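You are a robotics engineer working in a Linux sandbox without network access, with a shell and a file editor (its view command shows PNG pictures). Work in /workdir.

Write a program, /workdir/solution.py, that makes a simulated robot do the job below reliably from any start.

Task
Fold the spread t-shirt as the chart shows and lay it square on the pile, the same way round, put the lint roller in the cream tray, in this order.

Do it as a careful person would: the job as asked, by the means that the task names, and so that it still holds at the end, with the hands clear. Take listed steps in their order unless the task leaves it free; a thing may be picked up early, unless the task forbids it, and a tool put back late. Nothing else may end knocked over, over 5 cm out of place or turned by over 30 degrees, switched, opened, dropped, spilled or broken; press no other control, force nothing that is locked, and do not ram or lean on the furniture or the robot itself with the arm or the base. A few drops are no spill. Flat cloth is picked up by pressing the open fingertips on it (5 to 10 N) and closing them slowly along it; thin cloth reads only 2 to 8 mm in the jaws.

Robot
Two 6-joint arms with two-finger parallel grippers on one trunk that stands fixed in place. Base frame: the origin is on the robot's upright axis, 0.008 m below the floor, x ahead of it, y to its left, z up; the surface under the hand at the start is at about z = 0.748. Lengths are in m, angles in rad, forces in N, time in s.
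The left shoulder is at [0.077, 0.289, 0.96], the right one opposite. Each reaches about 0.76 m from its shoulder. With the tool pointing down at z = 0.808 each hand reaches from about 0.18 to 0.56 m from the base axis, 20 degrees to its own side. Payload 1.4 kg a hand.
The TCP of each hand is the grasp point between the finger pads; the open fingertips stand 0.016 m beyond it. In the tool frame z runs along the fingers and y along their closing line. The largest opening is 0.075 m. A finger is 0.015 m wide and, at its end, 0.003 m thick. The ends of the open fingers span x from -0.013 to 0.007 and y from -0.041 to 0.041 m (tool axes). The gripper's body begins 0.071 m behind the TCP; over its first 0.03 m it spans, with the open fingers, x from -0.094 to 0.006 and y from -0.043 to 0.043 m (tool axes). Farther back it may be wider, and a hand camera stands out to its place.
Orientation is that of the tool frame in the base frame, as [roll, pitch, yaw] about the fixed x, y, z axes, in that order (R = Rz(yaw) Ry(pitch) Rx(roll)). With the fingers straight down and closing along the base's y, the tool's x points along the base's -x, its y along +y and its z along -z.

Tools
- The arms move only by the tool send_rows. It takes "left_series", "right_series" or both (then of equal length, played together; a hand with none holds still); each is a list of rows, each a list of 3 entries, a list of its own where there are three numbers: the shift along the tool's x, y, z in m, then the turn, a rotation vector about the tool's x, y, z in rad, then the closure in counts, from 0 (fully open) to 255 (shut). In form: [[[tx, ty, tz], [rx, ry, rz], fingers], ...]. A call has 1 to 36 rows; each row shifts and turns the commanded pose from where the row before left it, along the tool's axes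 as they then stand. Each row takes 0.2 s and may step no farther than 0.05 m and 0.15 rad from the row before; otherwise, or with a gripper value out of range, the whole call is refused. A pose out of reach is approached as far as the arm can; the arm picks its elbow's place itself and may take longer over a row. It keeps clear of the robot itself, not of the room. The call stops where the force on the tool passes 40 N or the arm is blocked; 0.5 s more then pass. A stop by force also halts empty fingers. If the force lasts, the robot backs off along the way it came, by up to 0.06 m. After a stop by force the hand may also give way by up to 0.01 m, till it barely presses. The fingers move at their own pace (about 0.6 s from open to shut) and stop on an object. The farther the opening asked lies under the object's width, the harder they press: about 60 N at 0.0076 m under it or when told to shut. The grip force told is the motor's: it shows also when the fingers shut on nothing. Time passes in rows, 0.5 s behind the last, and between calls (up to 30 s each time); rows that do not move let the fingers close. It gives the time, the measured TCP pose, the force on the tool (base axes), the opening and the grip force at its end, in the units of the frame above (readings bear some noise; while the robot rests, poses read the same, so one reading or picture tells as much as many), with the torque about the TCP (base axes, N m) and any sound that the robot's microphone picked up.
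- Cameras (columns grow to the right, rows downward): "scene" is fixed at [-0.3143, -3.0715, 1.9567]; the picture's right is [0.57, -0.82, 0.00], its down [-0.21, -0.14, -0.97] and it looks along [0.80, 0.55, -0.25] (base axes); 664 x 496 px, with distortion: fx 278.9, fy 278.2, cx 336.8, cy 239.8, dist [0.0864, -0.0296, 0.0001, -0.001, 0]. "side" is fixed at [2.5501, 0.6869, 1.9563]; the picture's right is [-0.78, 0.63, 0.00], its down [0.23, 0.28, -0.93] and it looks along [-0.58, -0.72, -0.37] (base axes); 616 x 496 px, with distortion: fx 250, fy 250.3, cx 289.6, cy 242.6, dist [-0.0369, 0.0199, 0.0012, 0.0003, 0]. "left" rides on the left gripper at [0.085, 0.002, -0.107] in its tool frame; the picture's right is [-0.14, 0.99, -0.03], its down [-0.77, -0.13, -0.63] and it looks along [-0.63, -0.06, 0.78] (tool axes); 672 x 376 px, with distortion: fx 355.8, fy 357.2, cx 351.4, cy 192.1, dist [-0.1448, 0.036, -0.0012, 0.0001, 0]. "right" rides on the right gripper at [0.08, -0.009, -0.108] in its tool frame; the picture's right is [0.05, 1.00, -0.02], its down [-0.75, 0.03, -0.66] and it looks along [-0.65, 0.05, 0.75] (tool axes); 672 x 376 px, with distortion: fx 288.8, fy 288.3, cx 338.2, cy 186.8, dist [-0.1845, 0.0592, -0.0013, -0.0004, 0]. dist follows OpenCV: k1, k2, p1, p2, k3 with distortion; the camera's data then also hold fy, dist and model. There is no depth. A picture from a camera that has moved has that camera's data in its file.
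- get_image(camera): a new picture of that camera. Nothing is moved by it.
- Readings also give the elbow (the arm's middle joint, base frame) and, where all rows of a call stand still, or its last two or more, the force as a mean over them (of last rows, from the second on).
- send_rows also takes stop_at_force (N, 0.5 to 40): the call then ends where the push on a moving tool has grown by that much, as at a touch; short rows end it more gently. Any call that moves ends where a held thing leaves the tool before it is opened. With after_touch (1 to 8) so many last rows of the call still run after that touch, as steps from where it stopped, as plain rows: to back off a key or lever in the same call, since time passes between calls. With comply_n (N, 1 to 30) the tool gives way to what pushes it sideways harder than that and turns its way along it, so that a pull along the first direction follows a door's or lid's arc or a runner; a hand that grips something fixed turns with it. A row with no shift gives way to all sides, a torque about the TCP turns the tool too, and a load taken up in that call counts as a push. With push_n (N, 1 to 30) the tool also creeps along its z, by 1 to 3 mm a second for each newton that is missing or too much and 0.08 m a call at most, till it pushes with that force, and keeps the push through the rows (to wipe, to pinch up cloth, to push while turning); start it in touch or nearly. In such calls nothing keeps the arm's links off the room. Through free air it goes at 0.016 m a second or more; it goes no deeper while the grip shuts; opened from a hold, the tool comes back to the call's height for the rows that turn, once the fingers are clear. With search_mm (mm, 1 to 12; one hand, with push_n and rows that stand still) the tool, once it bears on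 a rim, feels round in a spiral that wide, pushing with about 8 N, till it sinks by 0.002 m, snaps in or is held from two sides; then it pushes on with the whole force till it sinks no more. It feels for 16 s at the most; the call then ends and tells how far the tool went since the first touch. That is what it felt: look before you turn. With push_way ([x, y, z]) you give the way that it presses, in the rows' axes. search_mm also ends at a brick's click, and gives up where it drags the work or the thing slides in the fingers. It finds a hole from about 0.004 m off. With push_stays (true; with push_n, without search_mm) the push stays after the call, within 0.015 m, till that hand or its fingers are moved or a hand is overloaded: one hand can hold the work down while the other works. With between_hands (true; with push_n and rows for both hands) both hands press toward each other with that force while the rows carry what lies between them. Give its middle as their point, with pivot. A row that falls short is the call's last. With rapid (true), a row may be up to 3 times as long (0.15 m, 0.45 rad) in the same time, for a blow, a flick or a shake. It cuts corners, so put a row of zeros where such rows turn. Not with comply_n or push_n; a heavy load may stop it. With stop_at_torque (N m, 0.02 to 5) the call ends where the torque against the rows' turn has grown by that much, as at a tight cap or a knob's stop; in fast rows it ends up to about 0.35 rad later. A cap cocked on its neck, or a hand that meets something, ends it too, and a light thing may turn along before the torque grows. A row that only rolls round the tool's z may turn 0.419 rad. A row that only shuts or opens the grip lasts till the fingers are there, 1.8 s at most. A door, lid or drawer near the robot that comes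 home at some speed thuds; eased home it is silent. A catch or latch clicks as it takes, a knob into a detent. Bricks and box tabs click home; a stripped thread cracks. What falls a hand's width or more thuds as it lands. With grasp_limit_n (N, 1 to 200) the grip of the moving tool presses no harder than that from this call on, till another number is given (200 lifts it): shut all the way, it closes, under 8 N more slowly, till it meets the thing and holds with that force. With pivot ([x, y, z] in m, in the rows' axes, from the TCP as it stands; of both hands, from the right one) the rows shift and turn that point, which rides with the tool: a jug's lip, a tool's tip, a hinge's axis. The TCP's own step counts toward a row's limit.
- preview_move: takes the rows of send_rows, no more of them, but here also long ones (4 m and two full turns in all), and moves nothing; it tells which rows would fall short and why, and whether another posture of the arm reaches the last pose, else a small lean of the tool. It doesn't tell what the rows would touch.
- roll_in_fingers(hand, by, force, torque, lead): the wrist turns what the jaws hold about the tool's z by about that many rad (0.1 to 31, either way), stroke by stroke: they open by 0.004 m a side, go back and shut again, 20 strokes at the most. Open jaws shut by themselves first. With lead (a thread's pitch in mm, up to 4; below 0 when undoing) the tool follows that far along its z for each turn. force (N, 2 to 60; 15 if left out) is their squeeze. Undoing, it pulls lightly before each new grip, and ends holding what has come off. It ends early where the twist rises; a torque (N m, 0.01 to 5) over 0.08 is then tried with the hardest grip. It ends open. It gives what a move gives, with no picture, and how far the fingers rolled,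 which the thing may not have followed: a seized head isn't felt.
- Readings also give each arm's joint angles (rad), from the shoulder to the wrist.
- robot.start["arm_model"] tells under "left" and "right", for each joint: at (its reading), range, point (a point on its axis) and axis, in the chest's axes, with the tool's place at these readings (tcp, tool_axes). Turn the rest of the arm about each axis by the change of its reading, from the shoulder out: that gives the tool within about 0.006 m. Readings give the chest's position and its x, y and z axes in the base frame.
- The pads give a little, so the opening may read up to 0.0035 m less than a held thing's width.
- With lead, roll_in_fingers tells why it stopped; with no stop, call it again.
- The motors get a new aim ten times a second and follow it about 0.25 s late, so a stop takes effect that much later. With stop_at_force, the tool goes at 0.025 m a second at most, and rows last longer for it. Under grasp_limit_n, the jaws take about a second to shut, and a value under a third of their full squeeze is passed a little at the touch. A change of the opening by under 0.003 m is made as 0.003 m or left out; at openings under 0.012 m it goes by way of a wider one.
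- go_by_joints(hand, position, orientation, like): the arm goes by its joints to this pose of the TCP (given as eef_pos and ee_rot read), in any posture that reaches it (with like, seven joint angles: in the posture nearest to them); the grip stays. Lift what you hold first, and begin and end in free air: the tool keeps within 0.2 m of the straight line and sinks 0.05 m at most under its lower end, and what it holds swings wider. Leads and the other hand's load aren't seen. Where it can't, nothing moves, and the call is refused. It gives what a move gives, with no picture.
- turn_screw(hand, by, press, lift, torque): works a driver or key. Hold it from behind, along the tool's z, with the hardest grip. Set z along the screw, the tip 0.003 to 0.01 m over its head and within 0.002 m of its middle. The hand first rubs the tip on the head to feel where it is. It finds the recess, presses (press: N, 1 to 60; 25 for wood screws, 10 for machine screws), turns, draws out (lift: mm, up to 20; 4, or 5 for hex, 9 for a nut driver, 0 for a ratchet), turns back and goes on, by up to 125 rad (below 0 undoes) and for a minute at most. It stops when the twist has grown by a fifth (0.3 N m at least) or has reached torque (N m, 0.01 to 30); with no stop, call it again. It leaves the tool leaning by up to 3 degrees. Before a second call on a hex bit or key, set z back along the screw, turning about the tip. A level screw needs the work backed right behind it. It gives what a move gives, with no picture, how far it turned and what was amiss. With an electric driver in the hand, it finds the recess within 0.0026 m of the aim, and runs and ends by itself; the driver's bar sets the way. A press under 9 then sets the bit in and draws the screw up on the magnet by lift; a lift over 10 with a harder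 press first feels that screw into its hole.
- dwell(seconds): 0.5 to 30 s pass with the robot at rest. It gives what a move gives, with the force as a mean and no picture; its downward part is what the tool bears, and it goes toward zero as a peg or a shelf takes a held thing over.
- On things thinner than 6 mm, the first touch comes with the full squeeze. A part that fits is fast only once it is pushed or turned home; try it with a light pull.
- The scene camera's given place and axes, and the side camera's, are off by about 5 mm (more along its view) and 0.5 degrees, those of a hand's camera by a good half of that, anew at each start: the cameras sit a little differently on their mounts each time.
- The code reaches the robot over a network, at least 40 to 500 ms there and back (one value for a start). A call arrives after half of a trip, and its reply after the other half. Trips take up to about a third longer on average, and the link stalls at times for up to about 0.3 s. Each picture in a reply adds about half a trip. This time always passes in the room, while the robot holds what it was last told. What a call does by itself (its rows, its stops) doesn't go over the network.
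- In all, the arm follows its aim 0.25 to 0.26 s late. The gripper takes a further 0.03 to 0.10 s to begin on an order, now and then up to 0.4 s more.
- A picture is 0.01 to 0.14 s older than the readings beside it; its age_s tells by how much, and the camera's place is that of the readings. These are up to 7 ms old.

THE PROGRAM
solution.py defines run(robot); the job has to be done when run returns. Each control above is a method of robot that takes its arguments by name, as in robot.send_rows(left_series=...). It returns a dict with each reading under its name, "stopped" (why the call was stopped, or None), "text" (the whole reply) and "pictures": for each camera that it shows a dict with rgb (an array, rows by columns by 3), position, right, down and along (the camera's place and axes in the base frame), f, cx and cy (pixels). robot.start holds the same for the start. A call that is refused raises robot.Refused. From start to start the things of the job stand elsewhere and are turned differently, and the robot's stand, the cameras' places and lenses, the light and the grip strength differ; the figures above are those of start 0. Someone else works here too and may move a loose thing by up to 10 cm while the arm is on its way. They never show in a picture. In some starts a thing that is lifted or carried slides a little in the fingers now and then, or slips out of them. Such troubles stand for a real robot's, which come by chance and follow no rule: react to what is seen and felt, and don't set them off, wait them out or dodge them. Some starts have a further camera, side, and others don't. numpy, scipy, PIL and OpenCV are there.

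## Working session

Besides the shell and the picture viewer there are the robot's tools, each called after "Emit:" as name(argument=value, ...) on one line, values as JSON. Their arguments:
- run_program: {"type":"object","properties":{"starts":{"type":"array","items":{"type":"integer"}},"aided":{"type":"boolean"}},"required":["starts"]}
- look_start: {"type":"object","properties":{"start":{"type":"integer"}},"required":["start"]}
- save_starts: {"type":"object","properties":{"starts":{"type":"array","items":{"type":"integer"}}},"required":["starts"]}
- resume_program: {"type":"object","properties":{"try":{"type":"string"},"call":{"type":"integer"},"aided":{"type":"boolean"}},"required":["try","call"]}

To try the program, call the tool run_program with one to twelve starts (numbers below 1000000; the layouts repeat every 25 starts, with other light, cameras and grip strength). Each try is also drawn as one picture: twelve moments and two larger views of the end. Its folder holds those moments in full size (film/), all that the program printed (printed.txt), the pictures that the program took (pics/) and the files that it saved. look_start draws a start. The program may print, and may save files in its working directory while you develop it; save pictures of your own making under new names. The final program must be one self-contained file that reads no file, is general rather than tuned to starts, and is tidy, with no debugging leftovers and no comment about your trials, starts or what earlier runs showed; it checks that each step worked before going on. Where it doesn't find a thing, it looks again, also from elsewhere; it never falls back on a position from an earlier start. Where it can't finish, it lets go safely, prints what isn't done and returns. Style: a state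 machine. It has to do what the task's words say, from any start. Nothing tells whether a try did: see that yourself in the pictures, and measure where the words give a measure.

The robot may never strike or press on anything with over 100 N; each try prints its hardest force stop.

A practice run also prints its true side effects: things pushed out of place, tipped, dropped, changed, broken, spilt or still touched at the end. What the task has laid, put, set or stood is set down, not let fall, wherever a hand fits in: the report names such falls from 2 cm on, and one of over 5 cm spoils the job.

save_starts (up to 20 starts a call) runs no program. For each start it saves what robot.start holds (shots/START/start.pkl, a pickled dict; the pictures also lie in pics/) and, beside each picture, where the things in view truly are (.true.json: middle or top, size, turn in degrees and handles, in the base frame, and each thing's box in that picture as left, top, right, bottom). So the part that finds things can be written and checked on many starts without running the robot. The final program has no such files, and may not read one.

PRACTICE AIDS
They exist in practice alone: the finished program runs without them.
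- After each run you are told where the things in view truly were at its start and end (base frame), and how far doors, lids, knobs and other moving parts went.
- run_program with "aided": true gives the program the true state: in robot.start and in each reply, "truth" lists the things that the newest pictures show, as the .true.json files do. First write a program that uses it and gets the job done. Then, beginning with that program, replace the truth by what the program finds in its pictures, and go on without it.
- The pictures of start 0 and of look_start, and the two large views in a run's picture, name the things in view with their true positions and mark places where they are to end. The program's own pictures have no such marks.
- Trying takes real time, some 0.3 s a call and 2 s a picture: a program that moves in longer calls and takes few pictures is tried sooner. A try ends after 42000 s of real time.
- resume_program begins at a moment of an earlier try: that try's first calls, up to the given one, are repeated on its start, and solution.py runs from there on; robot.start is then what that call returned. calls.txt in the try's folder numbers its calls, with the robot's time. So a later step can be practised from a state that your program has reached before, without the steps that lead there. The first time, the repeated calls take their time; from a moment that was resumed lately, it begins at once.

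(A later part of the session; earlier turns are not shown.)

```bash
cd /workdir && ls runs | tail -15 && wc -l src/*.py && cat dev/logs.sh && dev/logs.sh 028 | cut -c1-220 | head -400
```

```text
027_start43
027_start46
027_start48
028_start50
028_start51
028_start52
028_start54
028_start55
028_start57
028_start58
028_start64
028_start66
028_start70
028_start71
028_start73
  151 src/a_base.py
  143 src/b_arm.py
  214 src/c_view.py
  273 src/d_top.py
  187 src/e_rig.py
  102 src/f_grip.py
  309 src/g_job.py
 1379 total
#!/bin/bash
# logs.sh run from-state
cd /workdir; for r in $(ls -dv runs/${1}_*); do echo -n "== ${r#*start}: "; sed -n "/^${2:-survey}/,\$p" $r/log.txt | grep -vE '^(survey|turn_|fold_|swing|stack|end|inspect|draw_in|check_|take_|lay_)' | sed -E 's/^\[\[.*\] ([0-9.]+ [0-9.]+)$/\1/' | cut -c1-${W:-170} | tr '\n' ';' | sed "s/ fit//g; s/ shut//g; s/, /,/g; s/[()']//g; s/0\././g"; echo; done; date
== 50:  pack [.382,-.239] -27 [.229,.188] 1.0; shir [.347,.266] -2 [1.015] 1.0; r3.1[-3,-1,-2]; shir [.209,.147] 30 [1.021] 1.0; l3.1[-4,-1,-1]; half [.267,-.024] 79 [.039,.109] .8; l3.4[-7,1,-4]; stri [.316,-.03] 86 [.1
== 51:  pack [.45,-.231] -6 [.231,.187] 1.0; shir [.321,.183] -1 [1.003] 1.0; r2.9[1,-3,-3]; shir [.223,.146] 30 [1.014] 1.0; l3.2[-4,0,-1]; half [.369,.011] 88 [.089,.091] .97; l2.2[-8,2,-2] r2.2[-8,-1,-2]; stri [.379,.
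== 52:  pack [.399,-.233] 7 [.228,.184] .99; shir [.361,.234] -5 [1.008] 1.0; r3.0[-3,0,-3]; shir [.213,.15] 30 [1.036] 1.0; l3.0[-2,-2,-1]; half [.345,.034] 89 [.083,.089] .98; l4.3[-8,0,-3] r3.5[-4,-2,-2]; stri [.356,.
== 54:  pack [.374,-.228] -3 [.229,.187] 1.0; shir [.268,.152] -4 [1.007] 1.0; r3.2[0,0,-2]; shir [.209,.141] 30 [1.011] 1.0; l3.2[-4,-2,-3]; half [.35,.009] 88 [.086,.09] .99; l3.5[-10,0,-5] r2.3[-8,0,-3]; stri [.365,.0
== 55:  pack [.346,-.245] 10 [.228,.186] 1.0; shir [.248,.146] -1 [1.007] 1.0; r3.2[2,0,-2]; shir [.203,.149] 28 [1.01] 1.0; l2.9[-4,0,-3]; half [.354,.006] 90 [.091,.084] .88; l2.5[-9,2,-4] r1.5[-7,1,2]; stri [.371,.008
== 57:  pack [.306,-.294] 4 [.225,.186] 1.0; shir [.287,.195] -12 [1.008] 1.0; r3.2[1,-2,-6]; shir [.208,.15] 29 [1.016] 1.0; l2.9[-3,-1,0]; half [.343,.016] 88 [.082,.094] 1.0; l3.6[-5,0,-1] r3.2[-4,-2,-2]; stri [.356,.
== 58:  pack [.335,-.316] -1 [.224,.185] 1.0; shir [.253,.123] 6 [1.004] 1.0; r3.2[1,1,-1]; shir [.198,.151] 27 [1.008] 1.0; l3.2[-4,0,-4]; half [.348,.014] 90 [.082,.081] .98; l3.7[-8,1,-6] r2.0[-7,1,-1]; stri [.369,.01
== 64:  pack [.32,-.336] -10 [.226,.187] 1.0; shir [.296,.092] 5 [1.008] 1.0; r4.3[2,-2,-2]; shir [.206,.14] 30 [1.017] .99; l3.2[-4,-1,-3]; half [.351,.01] 88 [.088,.091] .99; l3.2[-7,1,-4] r2.4[-6,-3,-2]; stri [.367,.0
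== 66:  pack [.433,-.199] 12 [.235,.185] 1.0; shir [.337,.183] 8 [1.004] 1.0; r3.2[0,2,-3]; shir [.215,.136] 32 [1.012] .93; l2.9[-4,0,1]; half [.352,.008] 87 [.084,.099] .99; l1.9[-6,5,1] r2.9[-8,-1,-4]; stri [.371,.004
== 70:  pack [.391,-.184] 68 [.223,.189] 1.0; shir [.304,.169] 14 [1.012] 1.0; r3.2[1,-2,-3]; shir [.205,.145] 29 [1.023] 1.0; l3.6[-3,-1,-1]; half [.349,.016] 90 [.086,.091] 1.01; l3.8[-7,0,-2] r2.3[-9,0,-2]; stri [.368
== 71:  pack [.425,-.161] 5 [.234,.186] 1.0; shir [.33,.218] 16 [1.01] 1.0; r3.1[-3,0,-3]; shir [.212,.143] 32 [1.019] .99; l3.4[-2,1,3]; half [.346,.016] 88 [.086,.096] 1.0; l2.2[-7,5,3] r2.3[-9,-1,-3]; stri [.36,.01] 8
== 73:  pack [.321,-.225] -10 [.225,.185] .98; shir [.263,.226] 0 [1.006] 1.0; r3.5[1,-1,-6]; shir [.206,.144] 30 [1.017] 1.0; l3.5[-6,1,-6]; half [.339,.01] 87 [.082,.093] .95; l2.5[-9,0,-6] r3.6[2,-3,-7]; stri [.36,.00
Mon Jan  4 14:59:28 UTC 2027
```

```bash
cd /workdir && cat src/a_base.py src/b_arm.py src/c_view.py
```

```text
import re
from collections import Counter

import cv2
import numpy as np
from scipy import ndimage
from scipy.linalg import block_diag
from scipy.optimize import least_squares, lsq_linear
from scipy.spatial import cKDTree
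from scipy.spatial.transform import Rotation

HANDS = ("left", "right")
SIDE = {"left": 1.0, "right": -1.0}
OTHER = {"left": "right", "right": "left"}
UP = np.array([0.0, 0.0, 1.0])
TOOL_DOWN = np.diag([-1.0, 1.0, -1.0])
TIP = 0.016         # the fingertips' distance beyond the TCP
WIDEST = 0.075      # the largest opening
ROW_TIME = 0.2
CLOTH_GRIP = 80.0
QUARTER = np.pi / 2


class Trouble(Exception):
    """A step that cannot be completed."""


class Unreachable(Trouble):
    """A move that the arms can't make; nothing has moved."""


class Slip(Trouble):
    """What a hand held has left its fingers."""


class Blocked(Trouble):
    """A move that has been stopped on its way."""


class Missed(Trouble):
    """A grip that has caught too little; the thing still lies where it was."""


class NotFound(Trouble):
    """A thing that the pictures don't show as it should be."""


def first_that_works(attempt, options):
    """The result of the first option that is within the arms' reach."""
    problem = Unreachable("there is no way to get there")
    for option in options:
        try:
            return attempt(option)
        except Unreachable as error:
            problem = error
    raise problem


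# ---------------------------------------------------------------- geometry

def unit(v):
    v = np.asarray(v, float)
    return v / max(np.linalg.norm(v), 1e-12)


def norm(v):
    return float(np.linalg.norm(v))


def rot(v):
    """The rotation matrix of a rotation vector."""
    x, y, z = v
    angle = (x * x + y * y + z * z) ** 0.5
    if angle < 1e-12:
        return np.eye(3)
    k = np.array([[0, -z, y], [z, 0, -x], [-y, x, 0]]) / angle
    return np.eye(3) + np.sin(angle) * k + (1 - np.cos(angle)) * k @ k


def rotvec(R):
    return Rotation.from_matrix(R).as_rotvec()


def blend(R0, R1, share):
    return R0 @ rot(share * rotvec(R0.T @ R1))


def skew(v):
    """Cross-product matrices of one or many vectors."""
    return np.cross(np.eye(3), np.asarray(v)[..., None, :])


def way(angle):
    """The level unit vector (x, y) at a heading."""
    return np.array([np.cos(angle), np.sin(angle)])


def heading_of(v):
    return float(np.arctan2(v[1], v[0]))


def left_of(v):
    return np.array([-v[1], v[0]])


def wrap(angle):
    return (angle + np.pi) % (2 * np.pi) - np.pi


def at_height(xy, z):
    return np.array([xy[0], xy[1], z], float)


def reflected(point, a, b):
    """A point's mirror image in the line through a and b."""
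    normal = left_of(unit(b - a))
    return point[:2] - 2 * normal * (normal @ (point[:2] - a))


def ease(share):
    share = np.clip(share, 0.0, 1.0)
    return share * share * (3 - 2 * share)


def tool_axes(heading, lean=(0.0, 0.0)):
    """Fingers down and camera facing a heading, then the fingers swung toward `lean` by its length."""
    return rot([lean[1], -lean[0], 0.0]) @ rot([0.0, 0.0, heading]) @ TOOL_DOWN


class Frame:
    """A place and heading on the table."""

    def __init__(self, origin, heading):
        self.origin, self.heading = np.array(origin[:2], float), float(heading)
        self.ahead = way(heading)
        self.left = left_of(self.ahead)

    def at(self, ahead, left=0.0):
        return self.origin + np.multiply.outer(ahead, self.ahead) + np.multiply.outer(left, self.left)

    def of(self, points):
        return (np.asarray(points)[..., :2] - self.origin) @ np.c_[self.ahead, self.left]

    def moved(self, ahead, left=0.0, turn=0.0):
        return Frame(self.at(ahead, left), self.heading + turn)

    def toward(self, goal, share):
        return Frame(self.origin + share * (goal.origin - self.origin),
                     self.heading + share * (goal.heading - self.heading))


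# ---------------------------------------------------------------- arms

class Arm:
    """One arm's chain, and how its true pose differs from what the motors read.

    `errors` holds six joint offsets, the turn and shift of the arm's foot, the turn and shift of the
    hand camera on its bracket, and three link lengths. They are found from the arm's own pictures.
    """
    JOINTS = [0, 1, 3, 4, 5, 6]
    LEAST_BEND = 0.6    # of the elbow
    SPREAD = np.r_[0.005, 0.01, 0.012, 0.07, 0.03, 0.02, [0.003] * 3, [0.004] * 3, [0.003] * 9]
    SAG = np.array([0.0, 0.9, 0.8, 5.1, 3.6, 0.0]) * 1e-3      # rad per N m of the arm's weight
    PLAY = np.array([0.0, 0.0, 0.0, 2.6, 2.6, 2.0]) * 1e-3     # rad, taken up by that weight
    STIFFNESS = np.array([80.0, 80.0, 80.0, 10.0, 10.0, 10.0])  # N m per rad

    def __init__(self, start, hand):
        model = start["arm_model"][hand]
        chest, origin = np.array(start["chest axes"]).T, np.array(start["chest position"])
        self.hand = hand
        self.home = np.array(model["at"])[self.JOINTS]
        self.low, self.high = np.array(model["range"])[self.JOINTS].T
        self.low, self.high = self.low + 0.06, self.high - 0.06
        self.low[2] = max(self.low[2], self.LEAST_BEND)
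        self.points = np.array(model["point"])[self.JOINTS] @ chest.T + origin
        self.axes = np.array([unit(a) for a in np.array(model["axis"])[self.JOINTS] @ chest.T])
        self.home_tcp = chest @ np.array(model["tcp"]) + origin
        self.home_axes = Rotation.from_matrix(chest @ np.array(model["tool_axes"]).T).as_matrix()
        self.foot = self.points[0, :2]
        self.set_errors(np.zeros(len(self.SPREAD)))
        self.read(start)
        self.halt()
        self.gap = WIDEST

    def read(self, reply):
        hand = self.hand
        self.reading = (np.array(reply[hand + "_eef_pos"]),
                        Rotation.from_euler("xyz", reply[hand + "_ee_rot"]).as_matrix())
        self.joints = np.array(reply[hand + "_joint angles"])[self.JOINTS]
        self.opening = reply[hand + "_opening"]
        self.force = np.array(reply[hand + "_contact_force"])

    def halt(self):
        """After a stop, the aim is where the arm has got to."""
        self.aim, self.aim_joints = self.reading, self.joints

    def set_errors(self, errors):
        self.errors = errors
        ahead = self.home * (0.3, 1, 1, 1, 1, 0.3)
        self.drift = self.chain(ahead + errors[:6])[0] - self.chain(ahead)[0]

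    def chain(self, q):
        """The TCP, the tool's axes, and each joint's point and axis."""
        R, t = np.eye(3), np.zeros(3)
        points, axes = [], []
        for point, axis, angle in zip(self.points, self.axes, q - self.home):
            points.append(R @ point + t)
            axes.append(R @ axis)
            turn = rot(axis * angle)
            t = t + R @ (point - turn @ point)
            R = R @ turn
        return R @ self.home_tcp + t, R @ self.home_axes, np.array(points), np.array(axes)

    def true_chain(self, q):
        """Like chain, for where the arm truly is when its motors read q."""
        p, R, points, axes = self.chain(q)
        centres = np.array([points[0], points[1:3].mean(0), points[2:4].mean(0), points[4], points[5],
                            p + R @ [-0.035, 0.0, -0.09]])
        weights = 9.8 * np.array([0.0, 1.2, 1.0, 0.45, 0.4, 0.6])[:, None]
        levers = np.cumsum((weights * centres)[::-1], 0)[::-1] - np.cumsum(weights[::-1], 0)[::-1] * points
        load = axes[:, 1] * levers[:, 0] - axes[:, 0] * levers[:, 1]
        p, R, points, axes = self.chain(q + self.errors[:6] + self.SAG * load + self.PLAY * np.tanh(load / 0.1))
        links = points[2:5] - points[1:4]
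        p = p + self.errors[18:] / np.linalg.norm(links, axis=1) @ links
        turn = rot(self.errors[6:9])
        shift = self.home_tcp - turn @ self.home_tcp + self.errors[9:12] - self.drift
        return turn @ p + shift, turn @ R, points @ turn.T + shift, axes @ turn.T

    def tip_pose(self, q):
        """The true point between the fingertips, and the tool's true axes."""
        p, R = self.true_chain(q)[:2]
        return p + TIP * R[:, 2], R

    def pressing(self, q, force):
        """The motor aims at which the soft arm, held at q, bears down with that force."""
        p, R, points, axes = self.true_chain(q)
        return q - force * np.cross(axes, p + TIP * R[:, 2] - points)[:, 2] / self.STIFFNESS

    def camera_pose(self, q, mount):
        p, R = self.true_chain(q)[:2]
        return p + R @ (mount[0] + self.errors[15:18]), R @ mount[1] @ rot(self.errors[12:15])


class Body:
    """An arm with its hand and camera at some motor angles, as balls."""
    # The hand's parts as capsules in the tool's axes: motor, jaw guide, camera and fingers.
    HAND = np.concatenate([np.linspace(a, b, 6) for a, b in [
        ((-0.044, 0, -0.19), (-0.044, 0, -0.1)), ((-0.044, -0.02, -0.085), (-0.044, 0.02, -0.085)),
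        ((0, 0, -0.1), (0.095, 0, -0.12)), ((-0.02, 0, -0.05), (0, 0, 0))]])
    RADII = np.repeat([0.05, 0.06, 0.05, 0.04, 0.048, 0.027, 0.025], 6)
    MOVED_BY = np.arange(6) < np.repeat([2, 3, 4, 6, 6, 6, 6], 6)[:, None]
    BEYOND_ELBOW, BULK, GUARDED = np.r_[6:42], np.r_[6:36], np.r_[6:30, 36:42]
    # The trunk's plate, mast and arm mounts, as boxes with rounded skins: corner, corner, skin.
    TRUNK = (np.array([(-0.2, -0.41, 0.865), (-0.04, 0, 0.9), (0.06, 0.3, 0.9), (0.06, -0.3, 0.9)]),
             np.array([(0.158, 0.41, 0.897), (-0.04, 0, 1.3), (0.06, 0.3, 0.96), (0.06, -0.3, 0.96)]),
             np.array([0.006, 0.05, 0.05, 0.05]))

    def __init__(self, arm, q):
        self.arm, self.q = arm, q
        self.p, self.R, self.points, self.axes = chain = arm.true_chain(q)
        self.balls = self.centres(*chain[:3])

    def centres(self, p, R, points):
        return np.r_[np.linspace(points[1:4], points[2:5], 6, axis=1).reshape(-1, 3), p + self.HAND @ R.T]

    def slopes(self, balls, directions):
        """How fast each joint moves these balls in these directions."""
        speeds = np.cross(self.axes, self.balls[balls, None] - self.points)
        return np.einsum("njk,nk->nj", speeds, directions) * self.MOVED_BY[balls]

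    def overlaps(self, centres, balls, low, high, skin):
        """Which of the balls reach into which boxes, how deep, and the way out."""
        away = centres[balls, None] - np.clip(centres[balls, None], low, high)
        distance = np.linalg.norm(away, axis=2) + 1e-9
        depth = self.RADII[balls, None] + skin - distance
        i, j = np.nonzero(depth > 0)
        return balls[i], j, depth[i, j], away[i, j] / distance[i, j, None]

    def hindrances(self, table):
        """Slopes and depths of overlaps with table and trunk, also as the robot's own guard reckons them."""
        as_read = self.centres(*self.arm.chain(self.q)[:3])
        for case in ((self.balls, self.BEYOND_ELBOW, *self.TRUNK), (as_read, self.GUARDED, *self.TRUNK),
                     (self.balls, self.BULK, (-1, -1, 0), (1, 1, table), 0.0)):
            balls, _, depths, directions = self.overlaps(*case)
            if len(balls):
                yield self.slopes(balls, directions), depths

    def wishes(self, pose, point):
        """Slopes and misses: a point of the tool is to be in place, and its axes as near to the pose's as may be."""
        at = self.p + self.R @ point
        yield np.cross(self.axes, at - self.points).T, pose.tip - at
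        yield 0.02 * self.axes.T, 0.02 * rotvec(pose.R @ self.R.T)
        yield 0.2 * pose.level * np.cross(self.axes, self.R[:, 1])[:, 2:].T, 0.2 * pose.level * (pose.R - self.R)[2:, 1]

# ---------------------------------------------------------------- pictures

class View:
    """A hand camera's picture with the camera's true pose (columns of R: right, down, along)."""

    def __init__(self, picture, arm, other):
        self.rgb = np.ascontiguousarray(picture["rgb"], dtype=np.uint8)
        self.K = np.array([[picture["f"], 0, picture["cx"]],
                           [0, picture.get("fy", picture["f"]), picture["cy"]], [0, 0, 1.0]])
        self.dist = np.array(picture.get("dist", np.zeros(5)), float)
        self.arm, self.joints, self.opening = arm, arm.joints, arm.opening
        self.other, self.other_joints = other, other.joints
        p, R = arm.chain(arm.joints)[:2]
        axes = Rotation.from_matrix(np.array([picture[k] for k in ("right", "down", "along")]).T)
        self.mount = (R.T @ (np.array(picture["position"]) - p), R.T @ axes.as_matrix())
        self.paints = {}
        self.place()

    def painted(self, paint):
        """The picture as marked by a function that picks pixels."""
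        if paint.__name__ not in self.paints:
            self.paints[paint.__name__] = paint(self)
        return self.paints[paint.__name__].astype(np.float32)

    def place(self):
        """Set the pose from the arm's errors, and mark the pixels that the robot doesn't hide."""
        self.p, self.R = self.arm.camera_pose(self.joints, self.mount)
        p, R = self.arm.true_chain(self.joints)[:2]
        hidden = np.zeros(self.rgb.shape[:2], np.uint8)
        half = self.opening / 2
        finger = [(-0.007, 0.003, 0.004, 0.018), (-0.024, 0.004, 0.012, -0.01), (-0.07, 0.006, 0.034, -0.062),
                  (-0.07, 0.006, 0.034, -0.085)]
        solids = [[(x, side * y, z) for x0, x1, thick, z in finger for x in (x0, x1) for y in (half, half + thick)]
                  for side in (-1, 1)]
        solids.append([(x, y, z) for x in (-0.094, 0.008) for y in np.linspace(-0.058, 0.058, 5)
                       for z in (-0.068, -0.11)])
        for solid in solids:
            pixels = self.project(p + np.array(solid) @ R.T)[0]
            cv2.fillConvexPoly(hidden, cv2.convexHull(pixels.astype(np.int32)), 1)
        hidden = cv2.dilate(hidden, cv2.getStructuringElement(cv2.MORPH_ELLIPSE, (25, 25)))
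        centres = Body(self.other, self.other_joints).balls
        depths = (centres - self.p) @ self.R[:, 2]
        for centre, pixel, depth, radius in zip(centres, self.project(centres)[0], depths, Body.RADII):
            if depth > 0.45 * norm(centre - self.p):
                size = 1.15 * self.K[0, 0] * (radius + 0.012) / depth
                cv2.circle(hidden, (int(pixel[0]), int(pixel[1])), int(size), 1, -1)
        self.clear = hidden == 0

    def normal(self, pixels):
        """Pixels as undistorted coordinates at unit depth."""
        pixels = np.asarray(pixels, float).reshape(-1, 1, 2)
        rounds = (cv2.TERM_CRITERIA_COUNT, 30, 0)
        return cv2.undistortPointsIter(pixels, self.K, self.dist, None, None, rounds).reshape(-1, 2)

    def on_level(self, pixels, z):
        """Where the pixels' rays meet the level plane at z."""
        n = self.normal(pixels)
        rays = np.c_[n, np.ones(len(n))] @ self.R.T
        return self.p + rays * ((z - self.p[2]) / np.minimum(rays[:, 2], -1e-3))[:, None]

    def project(self, points):
        """The pixels of points, and which of them lie in the picture."""
        c = (np.asarray(points, float).reshape(-1, 3) - self.p) @ self.R
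        depth = np.maximum(c[:, 2], 1e-3)
        x, y = np.clip(c[:, 0] / depth, -3, 3), np.clip(c[:, 1] / depth, -3, 3)
        k1, k2, p1, p2, k3 = self.dist
        r = np.minimum(x * x + y * y, 3.0)
        gain = 1 + r * (k1 + r * (k2 + r * k3))
        u = self.K[0, 0] * (x * gain + 2 * p1 * x * y + p2 * (r + 2 * x * x)) + self.K[0, 2]
        v = self.K[1, 1] * (y * gain + p1 * (r + 2 * y * y) + 2 * p2 * x * y) + self.K[1, 2]
        rows, columns = self.rgb.shape[:2]
        inside = (c[:, 2] > 0.02) & (r < 3.0) & (u >= 1) & (v >= 1) & (u <= columns - 2) & (v <= rows - 2)
        return np.c_[u, v], inside

    def sample(self, image, points):
        """An image's values at a grid of points, and which of the points are in plain sight."""
        pixels, inside = self.project(points)
        pixels = pixels.reshape(points.shape[:2] + (2,)).astype(np.float32)
        clear = cv2.remap(self.clear.astype(np.uint8), pixels, None, cv2.INTER_NEAREST) > 0
        return cv2.remap(image, pixels, None, cv2.INTER_LINEAR), clear & inside.reshape(clear.shape)


def feature_tracks(views):
    """Features seen in several pictures, as arrays: picture, feature, undistorted place."""
    sift = cv2.SIFT_create(1500, contrastThreshold=0.015, enable_precise_upscale=True)
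    places, looks = [], []
    for view in views:
        keys, look = sift.detectAndCompute(cv2.cvtColor(view.rgb, cv2.COLOR_RGB2GRAY), view.clear.astype(np.uint8))
        enough = len(keys) > 20
        places.append(view.normal([k.pt for k in keys]) if enough else None)
        looks.append(np.sqrt(look / look.sum(1, keepdims=True)) if enough else None)
    parent = {}

    def root(item):
        while parent.setdefault(item, item) != item:
            item = parent[item]
        return item

    usable = [i for i, look in enumerate(looks) if look is not None]
    for i, j in [(i, j) for i in usable for j in usable if j < i]:
        alike = looks[i] @ looks[j].T
        best, top = alike.argmax(1), np.partition(alike, -2, axis=1)[:, -2:]
        mine = np.nonzero((1 - top[:, 1] < 0.62 * (1 - top[:, 0]))
                          & (alike.argmax(0)[best] == np.arange(len(best))))[0]
        if len(mine) < 12:
            continue
        fits = cv2.findEssentialMat(places[i][mine], places[j][best[mine]], np.eye(3), cv2.RANSAC, 0.999, 0.003)[1]
        if fits is not None and fits.sum() >= 12:
            for k in mine[fits[:, 0] > 0]:
                parent[root((i, k))] = root((j, best[k]))
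    groups = {}
    for item in list(parent):
        groups.setdefault(root(item), []).append(item)
    tracks = [g for g in groups.values() if len({i for i, _ in g}) == len(g)]
    if len(tracks) < 100:
        raise NotFound("the pictures show too little to tell where the hands truly are")
    return (np.array([i for g in tracks for i, _ in g]), np.array([n for n, g in enumerate(tracks) for _ in g]),
            np.array([places[i][k] for g in tracks for i, k in g]))


def calibrate(arms, views):
    """Fit both arms' errors to their pictures (a bundle adjustment); return the well-seen points."""
    shot, feature, seen = feature_tracks(views)
    count, per_arm, gain = feature.max() + 1, len(Arm.SPREAD), 660.0
    slack = np.array([0.001, 0.001, 0.002, 0.0009, 0.0009, 0.0007])
    unknown = np.zeros(2 * per_arm + 6 * len(views))

    def poses(values):
        for hand, errors in zip(HANDS, values[:2 * per_arm].reshape(2, -1)):
            arms[hand].set_errors(errors * Arm.SPREAD)
        own = values[2 * per_arm:].reshape(-1, 6) * slack
        p, R = map(np.array, zip(*[v.arm.camera_pose(v.joints, v.mount) for v in views]))
        return p + own[:, 3:], Rotation.from_rotvec(own[:, :3]).as_matrix() @ R

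    def pose_slopes(values):
        p0, R0 = poses(values)
        columns = []
        for step in 0.01 * np.eye(len(values))[:2 * per_arm]:
            p, R = poses(values + step)
            columns.append(np.c_[rotvec(R @ R0.transpose(0, 2, 1)), p - p0].ravel() / 0.01)
        return np.c_[np.array(columns).T, np.diag(np.tile(slack, len(views)))]

    def summed(index, size, terms):
        total = np.zeros((size,) + terms.shape[1:])
        np.add.at(total, index, terms)
        return total

    # A feature is a direction from its first camera and an inverse distance along it.
    p, R = poses(unknown)
    first = np.unique(feature, return_index=True)[1]
    origin = p[shot[first]]
    ray = np.einsum("nij,nj->ni", R[shot[first]], np.c_[seen[first], np.ones(count)])
    ray /= np.linalg.norm(ray, axis=1, keepdims=True)
    nearness = np.clip(-ray[:, 2] / 0.33, 0.5, 5)
    for turn in range(30):
        if turn % 6 == 0:
            slopes = pose_slopes(unknown)
        p, R = poses(unknown)
        baseline = origin[feature] - p[shot]
        toward = ray[feature] + nearness[feature, None] * baseline
        c = np.einsum("nji,nj->ni", R[shot], toward)
        depth = np.maximum(c[:, 2:], 0.05)
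        miss = (c[:, :2] / depth - seen) * gain
        size, allowed = np.linalg.norm(miss, axis=1), max(1.5, 60 * 0.7 ** turn)
        weight = 1.5 / allowed / np.sqrt(1 + (size / allowed) ** 2)
        by_c = np.concatenate([np.eye(2) / depth[:, :, None], -(c[:, :2] / depth ** 2)[:, :, None]], 2)
        by_toward = by_c @ R[shot].transpose(0, 2, 1) * (gain * weight)[:, None, None]
        miss = (miss * weight[:, None])[:, :, None]
        across = np.cross(ray, [0.1, 0.3, 0.9])
        across /= np.linalg.norm(across, axis=1, keepdims=True)
        upward = np.cross(ray, across)
        by_point = by_toward @ np.stack([across[feature], upward[feature], baseline], 2)
        by_pose = np.concatenate([by_toward @ skew(toward), -by_toward * nearness[feature, None, None]], 2)
        point_t, pose_t = by_point.transpose(0, 2, 1), by_pose.transpose(0, 2, 1)
        inverse = np.linalg.inv(summed(feature, count, point_t @ by_point) + 0.2 / allowed ** 2 * np.eye(3))
        point_pull = summed(feature, count, point_t @ miss).ravel()
        link = np.zeros((len(views), 6, count, 3))
        link[shot, :, feature, :] = pose_t @ by_point
        eased = np.einsum("anj,njk->ank", link.reshape(-1, count, 3), inverse).reshape(-1, 3 * count)
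        link = link.reshape(-1, 3 * count)
        stiff = block_diag(*summed(shot, len(views), pose_t @ by_pose)) - eased @ link.T
        pull = summed(shot, len(views), pose_t @ miss).ravel() - eased @ point_pull
        step = -np.linalg.solve(slopes.T @ stiff @ slopes + np.eye(len(unknown)), slopes.T @ pull + unknown)
        unknown = unknown + step
        move = -np.einsum("nij,nj->ni", inverse, (point_pull + link.T @ (slopes @ step)).reshape(-1, 3))
        ray = ray + across * move[:, :1] + upward * move[:, 1:2]
        ray /= np.linalg.norm(ray, axis=1, keepdims=True)
        nearness = np.clip(nearness + move[:, 2], 0.0, 10.0)
    if np.mean(size < 3) < 0.6:
        raise NotFound("the hand cameras' pictures don't agree with each other")
    for view, position, axes in zip(views, *poses(unknown)):
        view.place()
        view.p, view.R = position, axes
    distance = 1 / np.maximum(nearness, 0.01)
    good = (summed(feature, count, 1.0 * (size > 3)) == 0) & (np.sqrt(inverse[:, 2, 2]) * distance ** 2 < 0.004)
    return (origin + ray * distance[:, None])[good]


def level(arms, views, points, flat):
    """Tip the arms' common frame until the `flat` points lie level; return all points and that level."""
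    centre = np.median(flat, 0)
    d = flat - centre
    slope_x, slope_y, rise = least_squares(lambda k: np.r_[d[:, :2] @ k[:2] + k[2] - d[:, 2], 0.1 * k[:2]],
                                           np.zeros(3), loss="cauchy", f_scale=0.0015).x
    turn = rot([-slope_y, slope_x, 0.0])
    for arm in arms.values():
        errors, anchor = arm.errors.copy(), arm.home_tcp - arm.drift - centre
        errors[6:9], errors[9:12] = rotvec(turn @ rot(errors[6:9])), turn @ (anchor + errors[9:12]) - anchor
        arm.set_errors(errors)
    for view in views:
        view.p, view.R = turn @ (view.p - centre) + centre, turn @ view.R
    return (points - centre) @ turn.T + centre, centre[2] + rise
```

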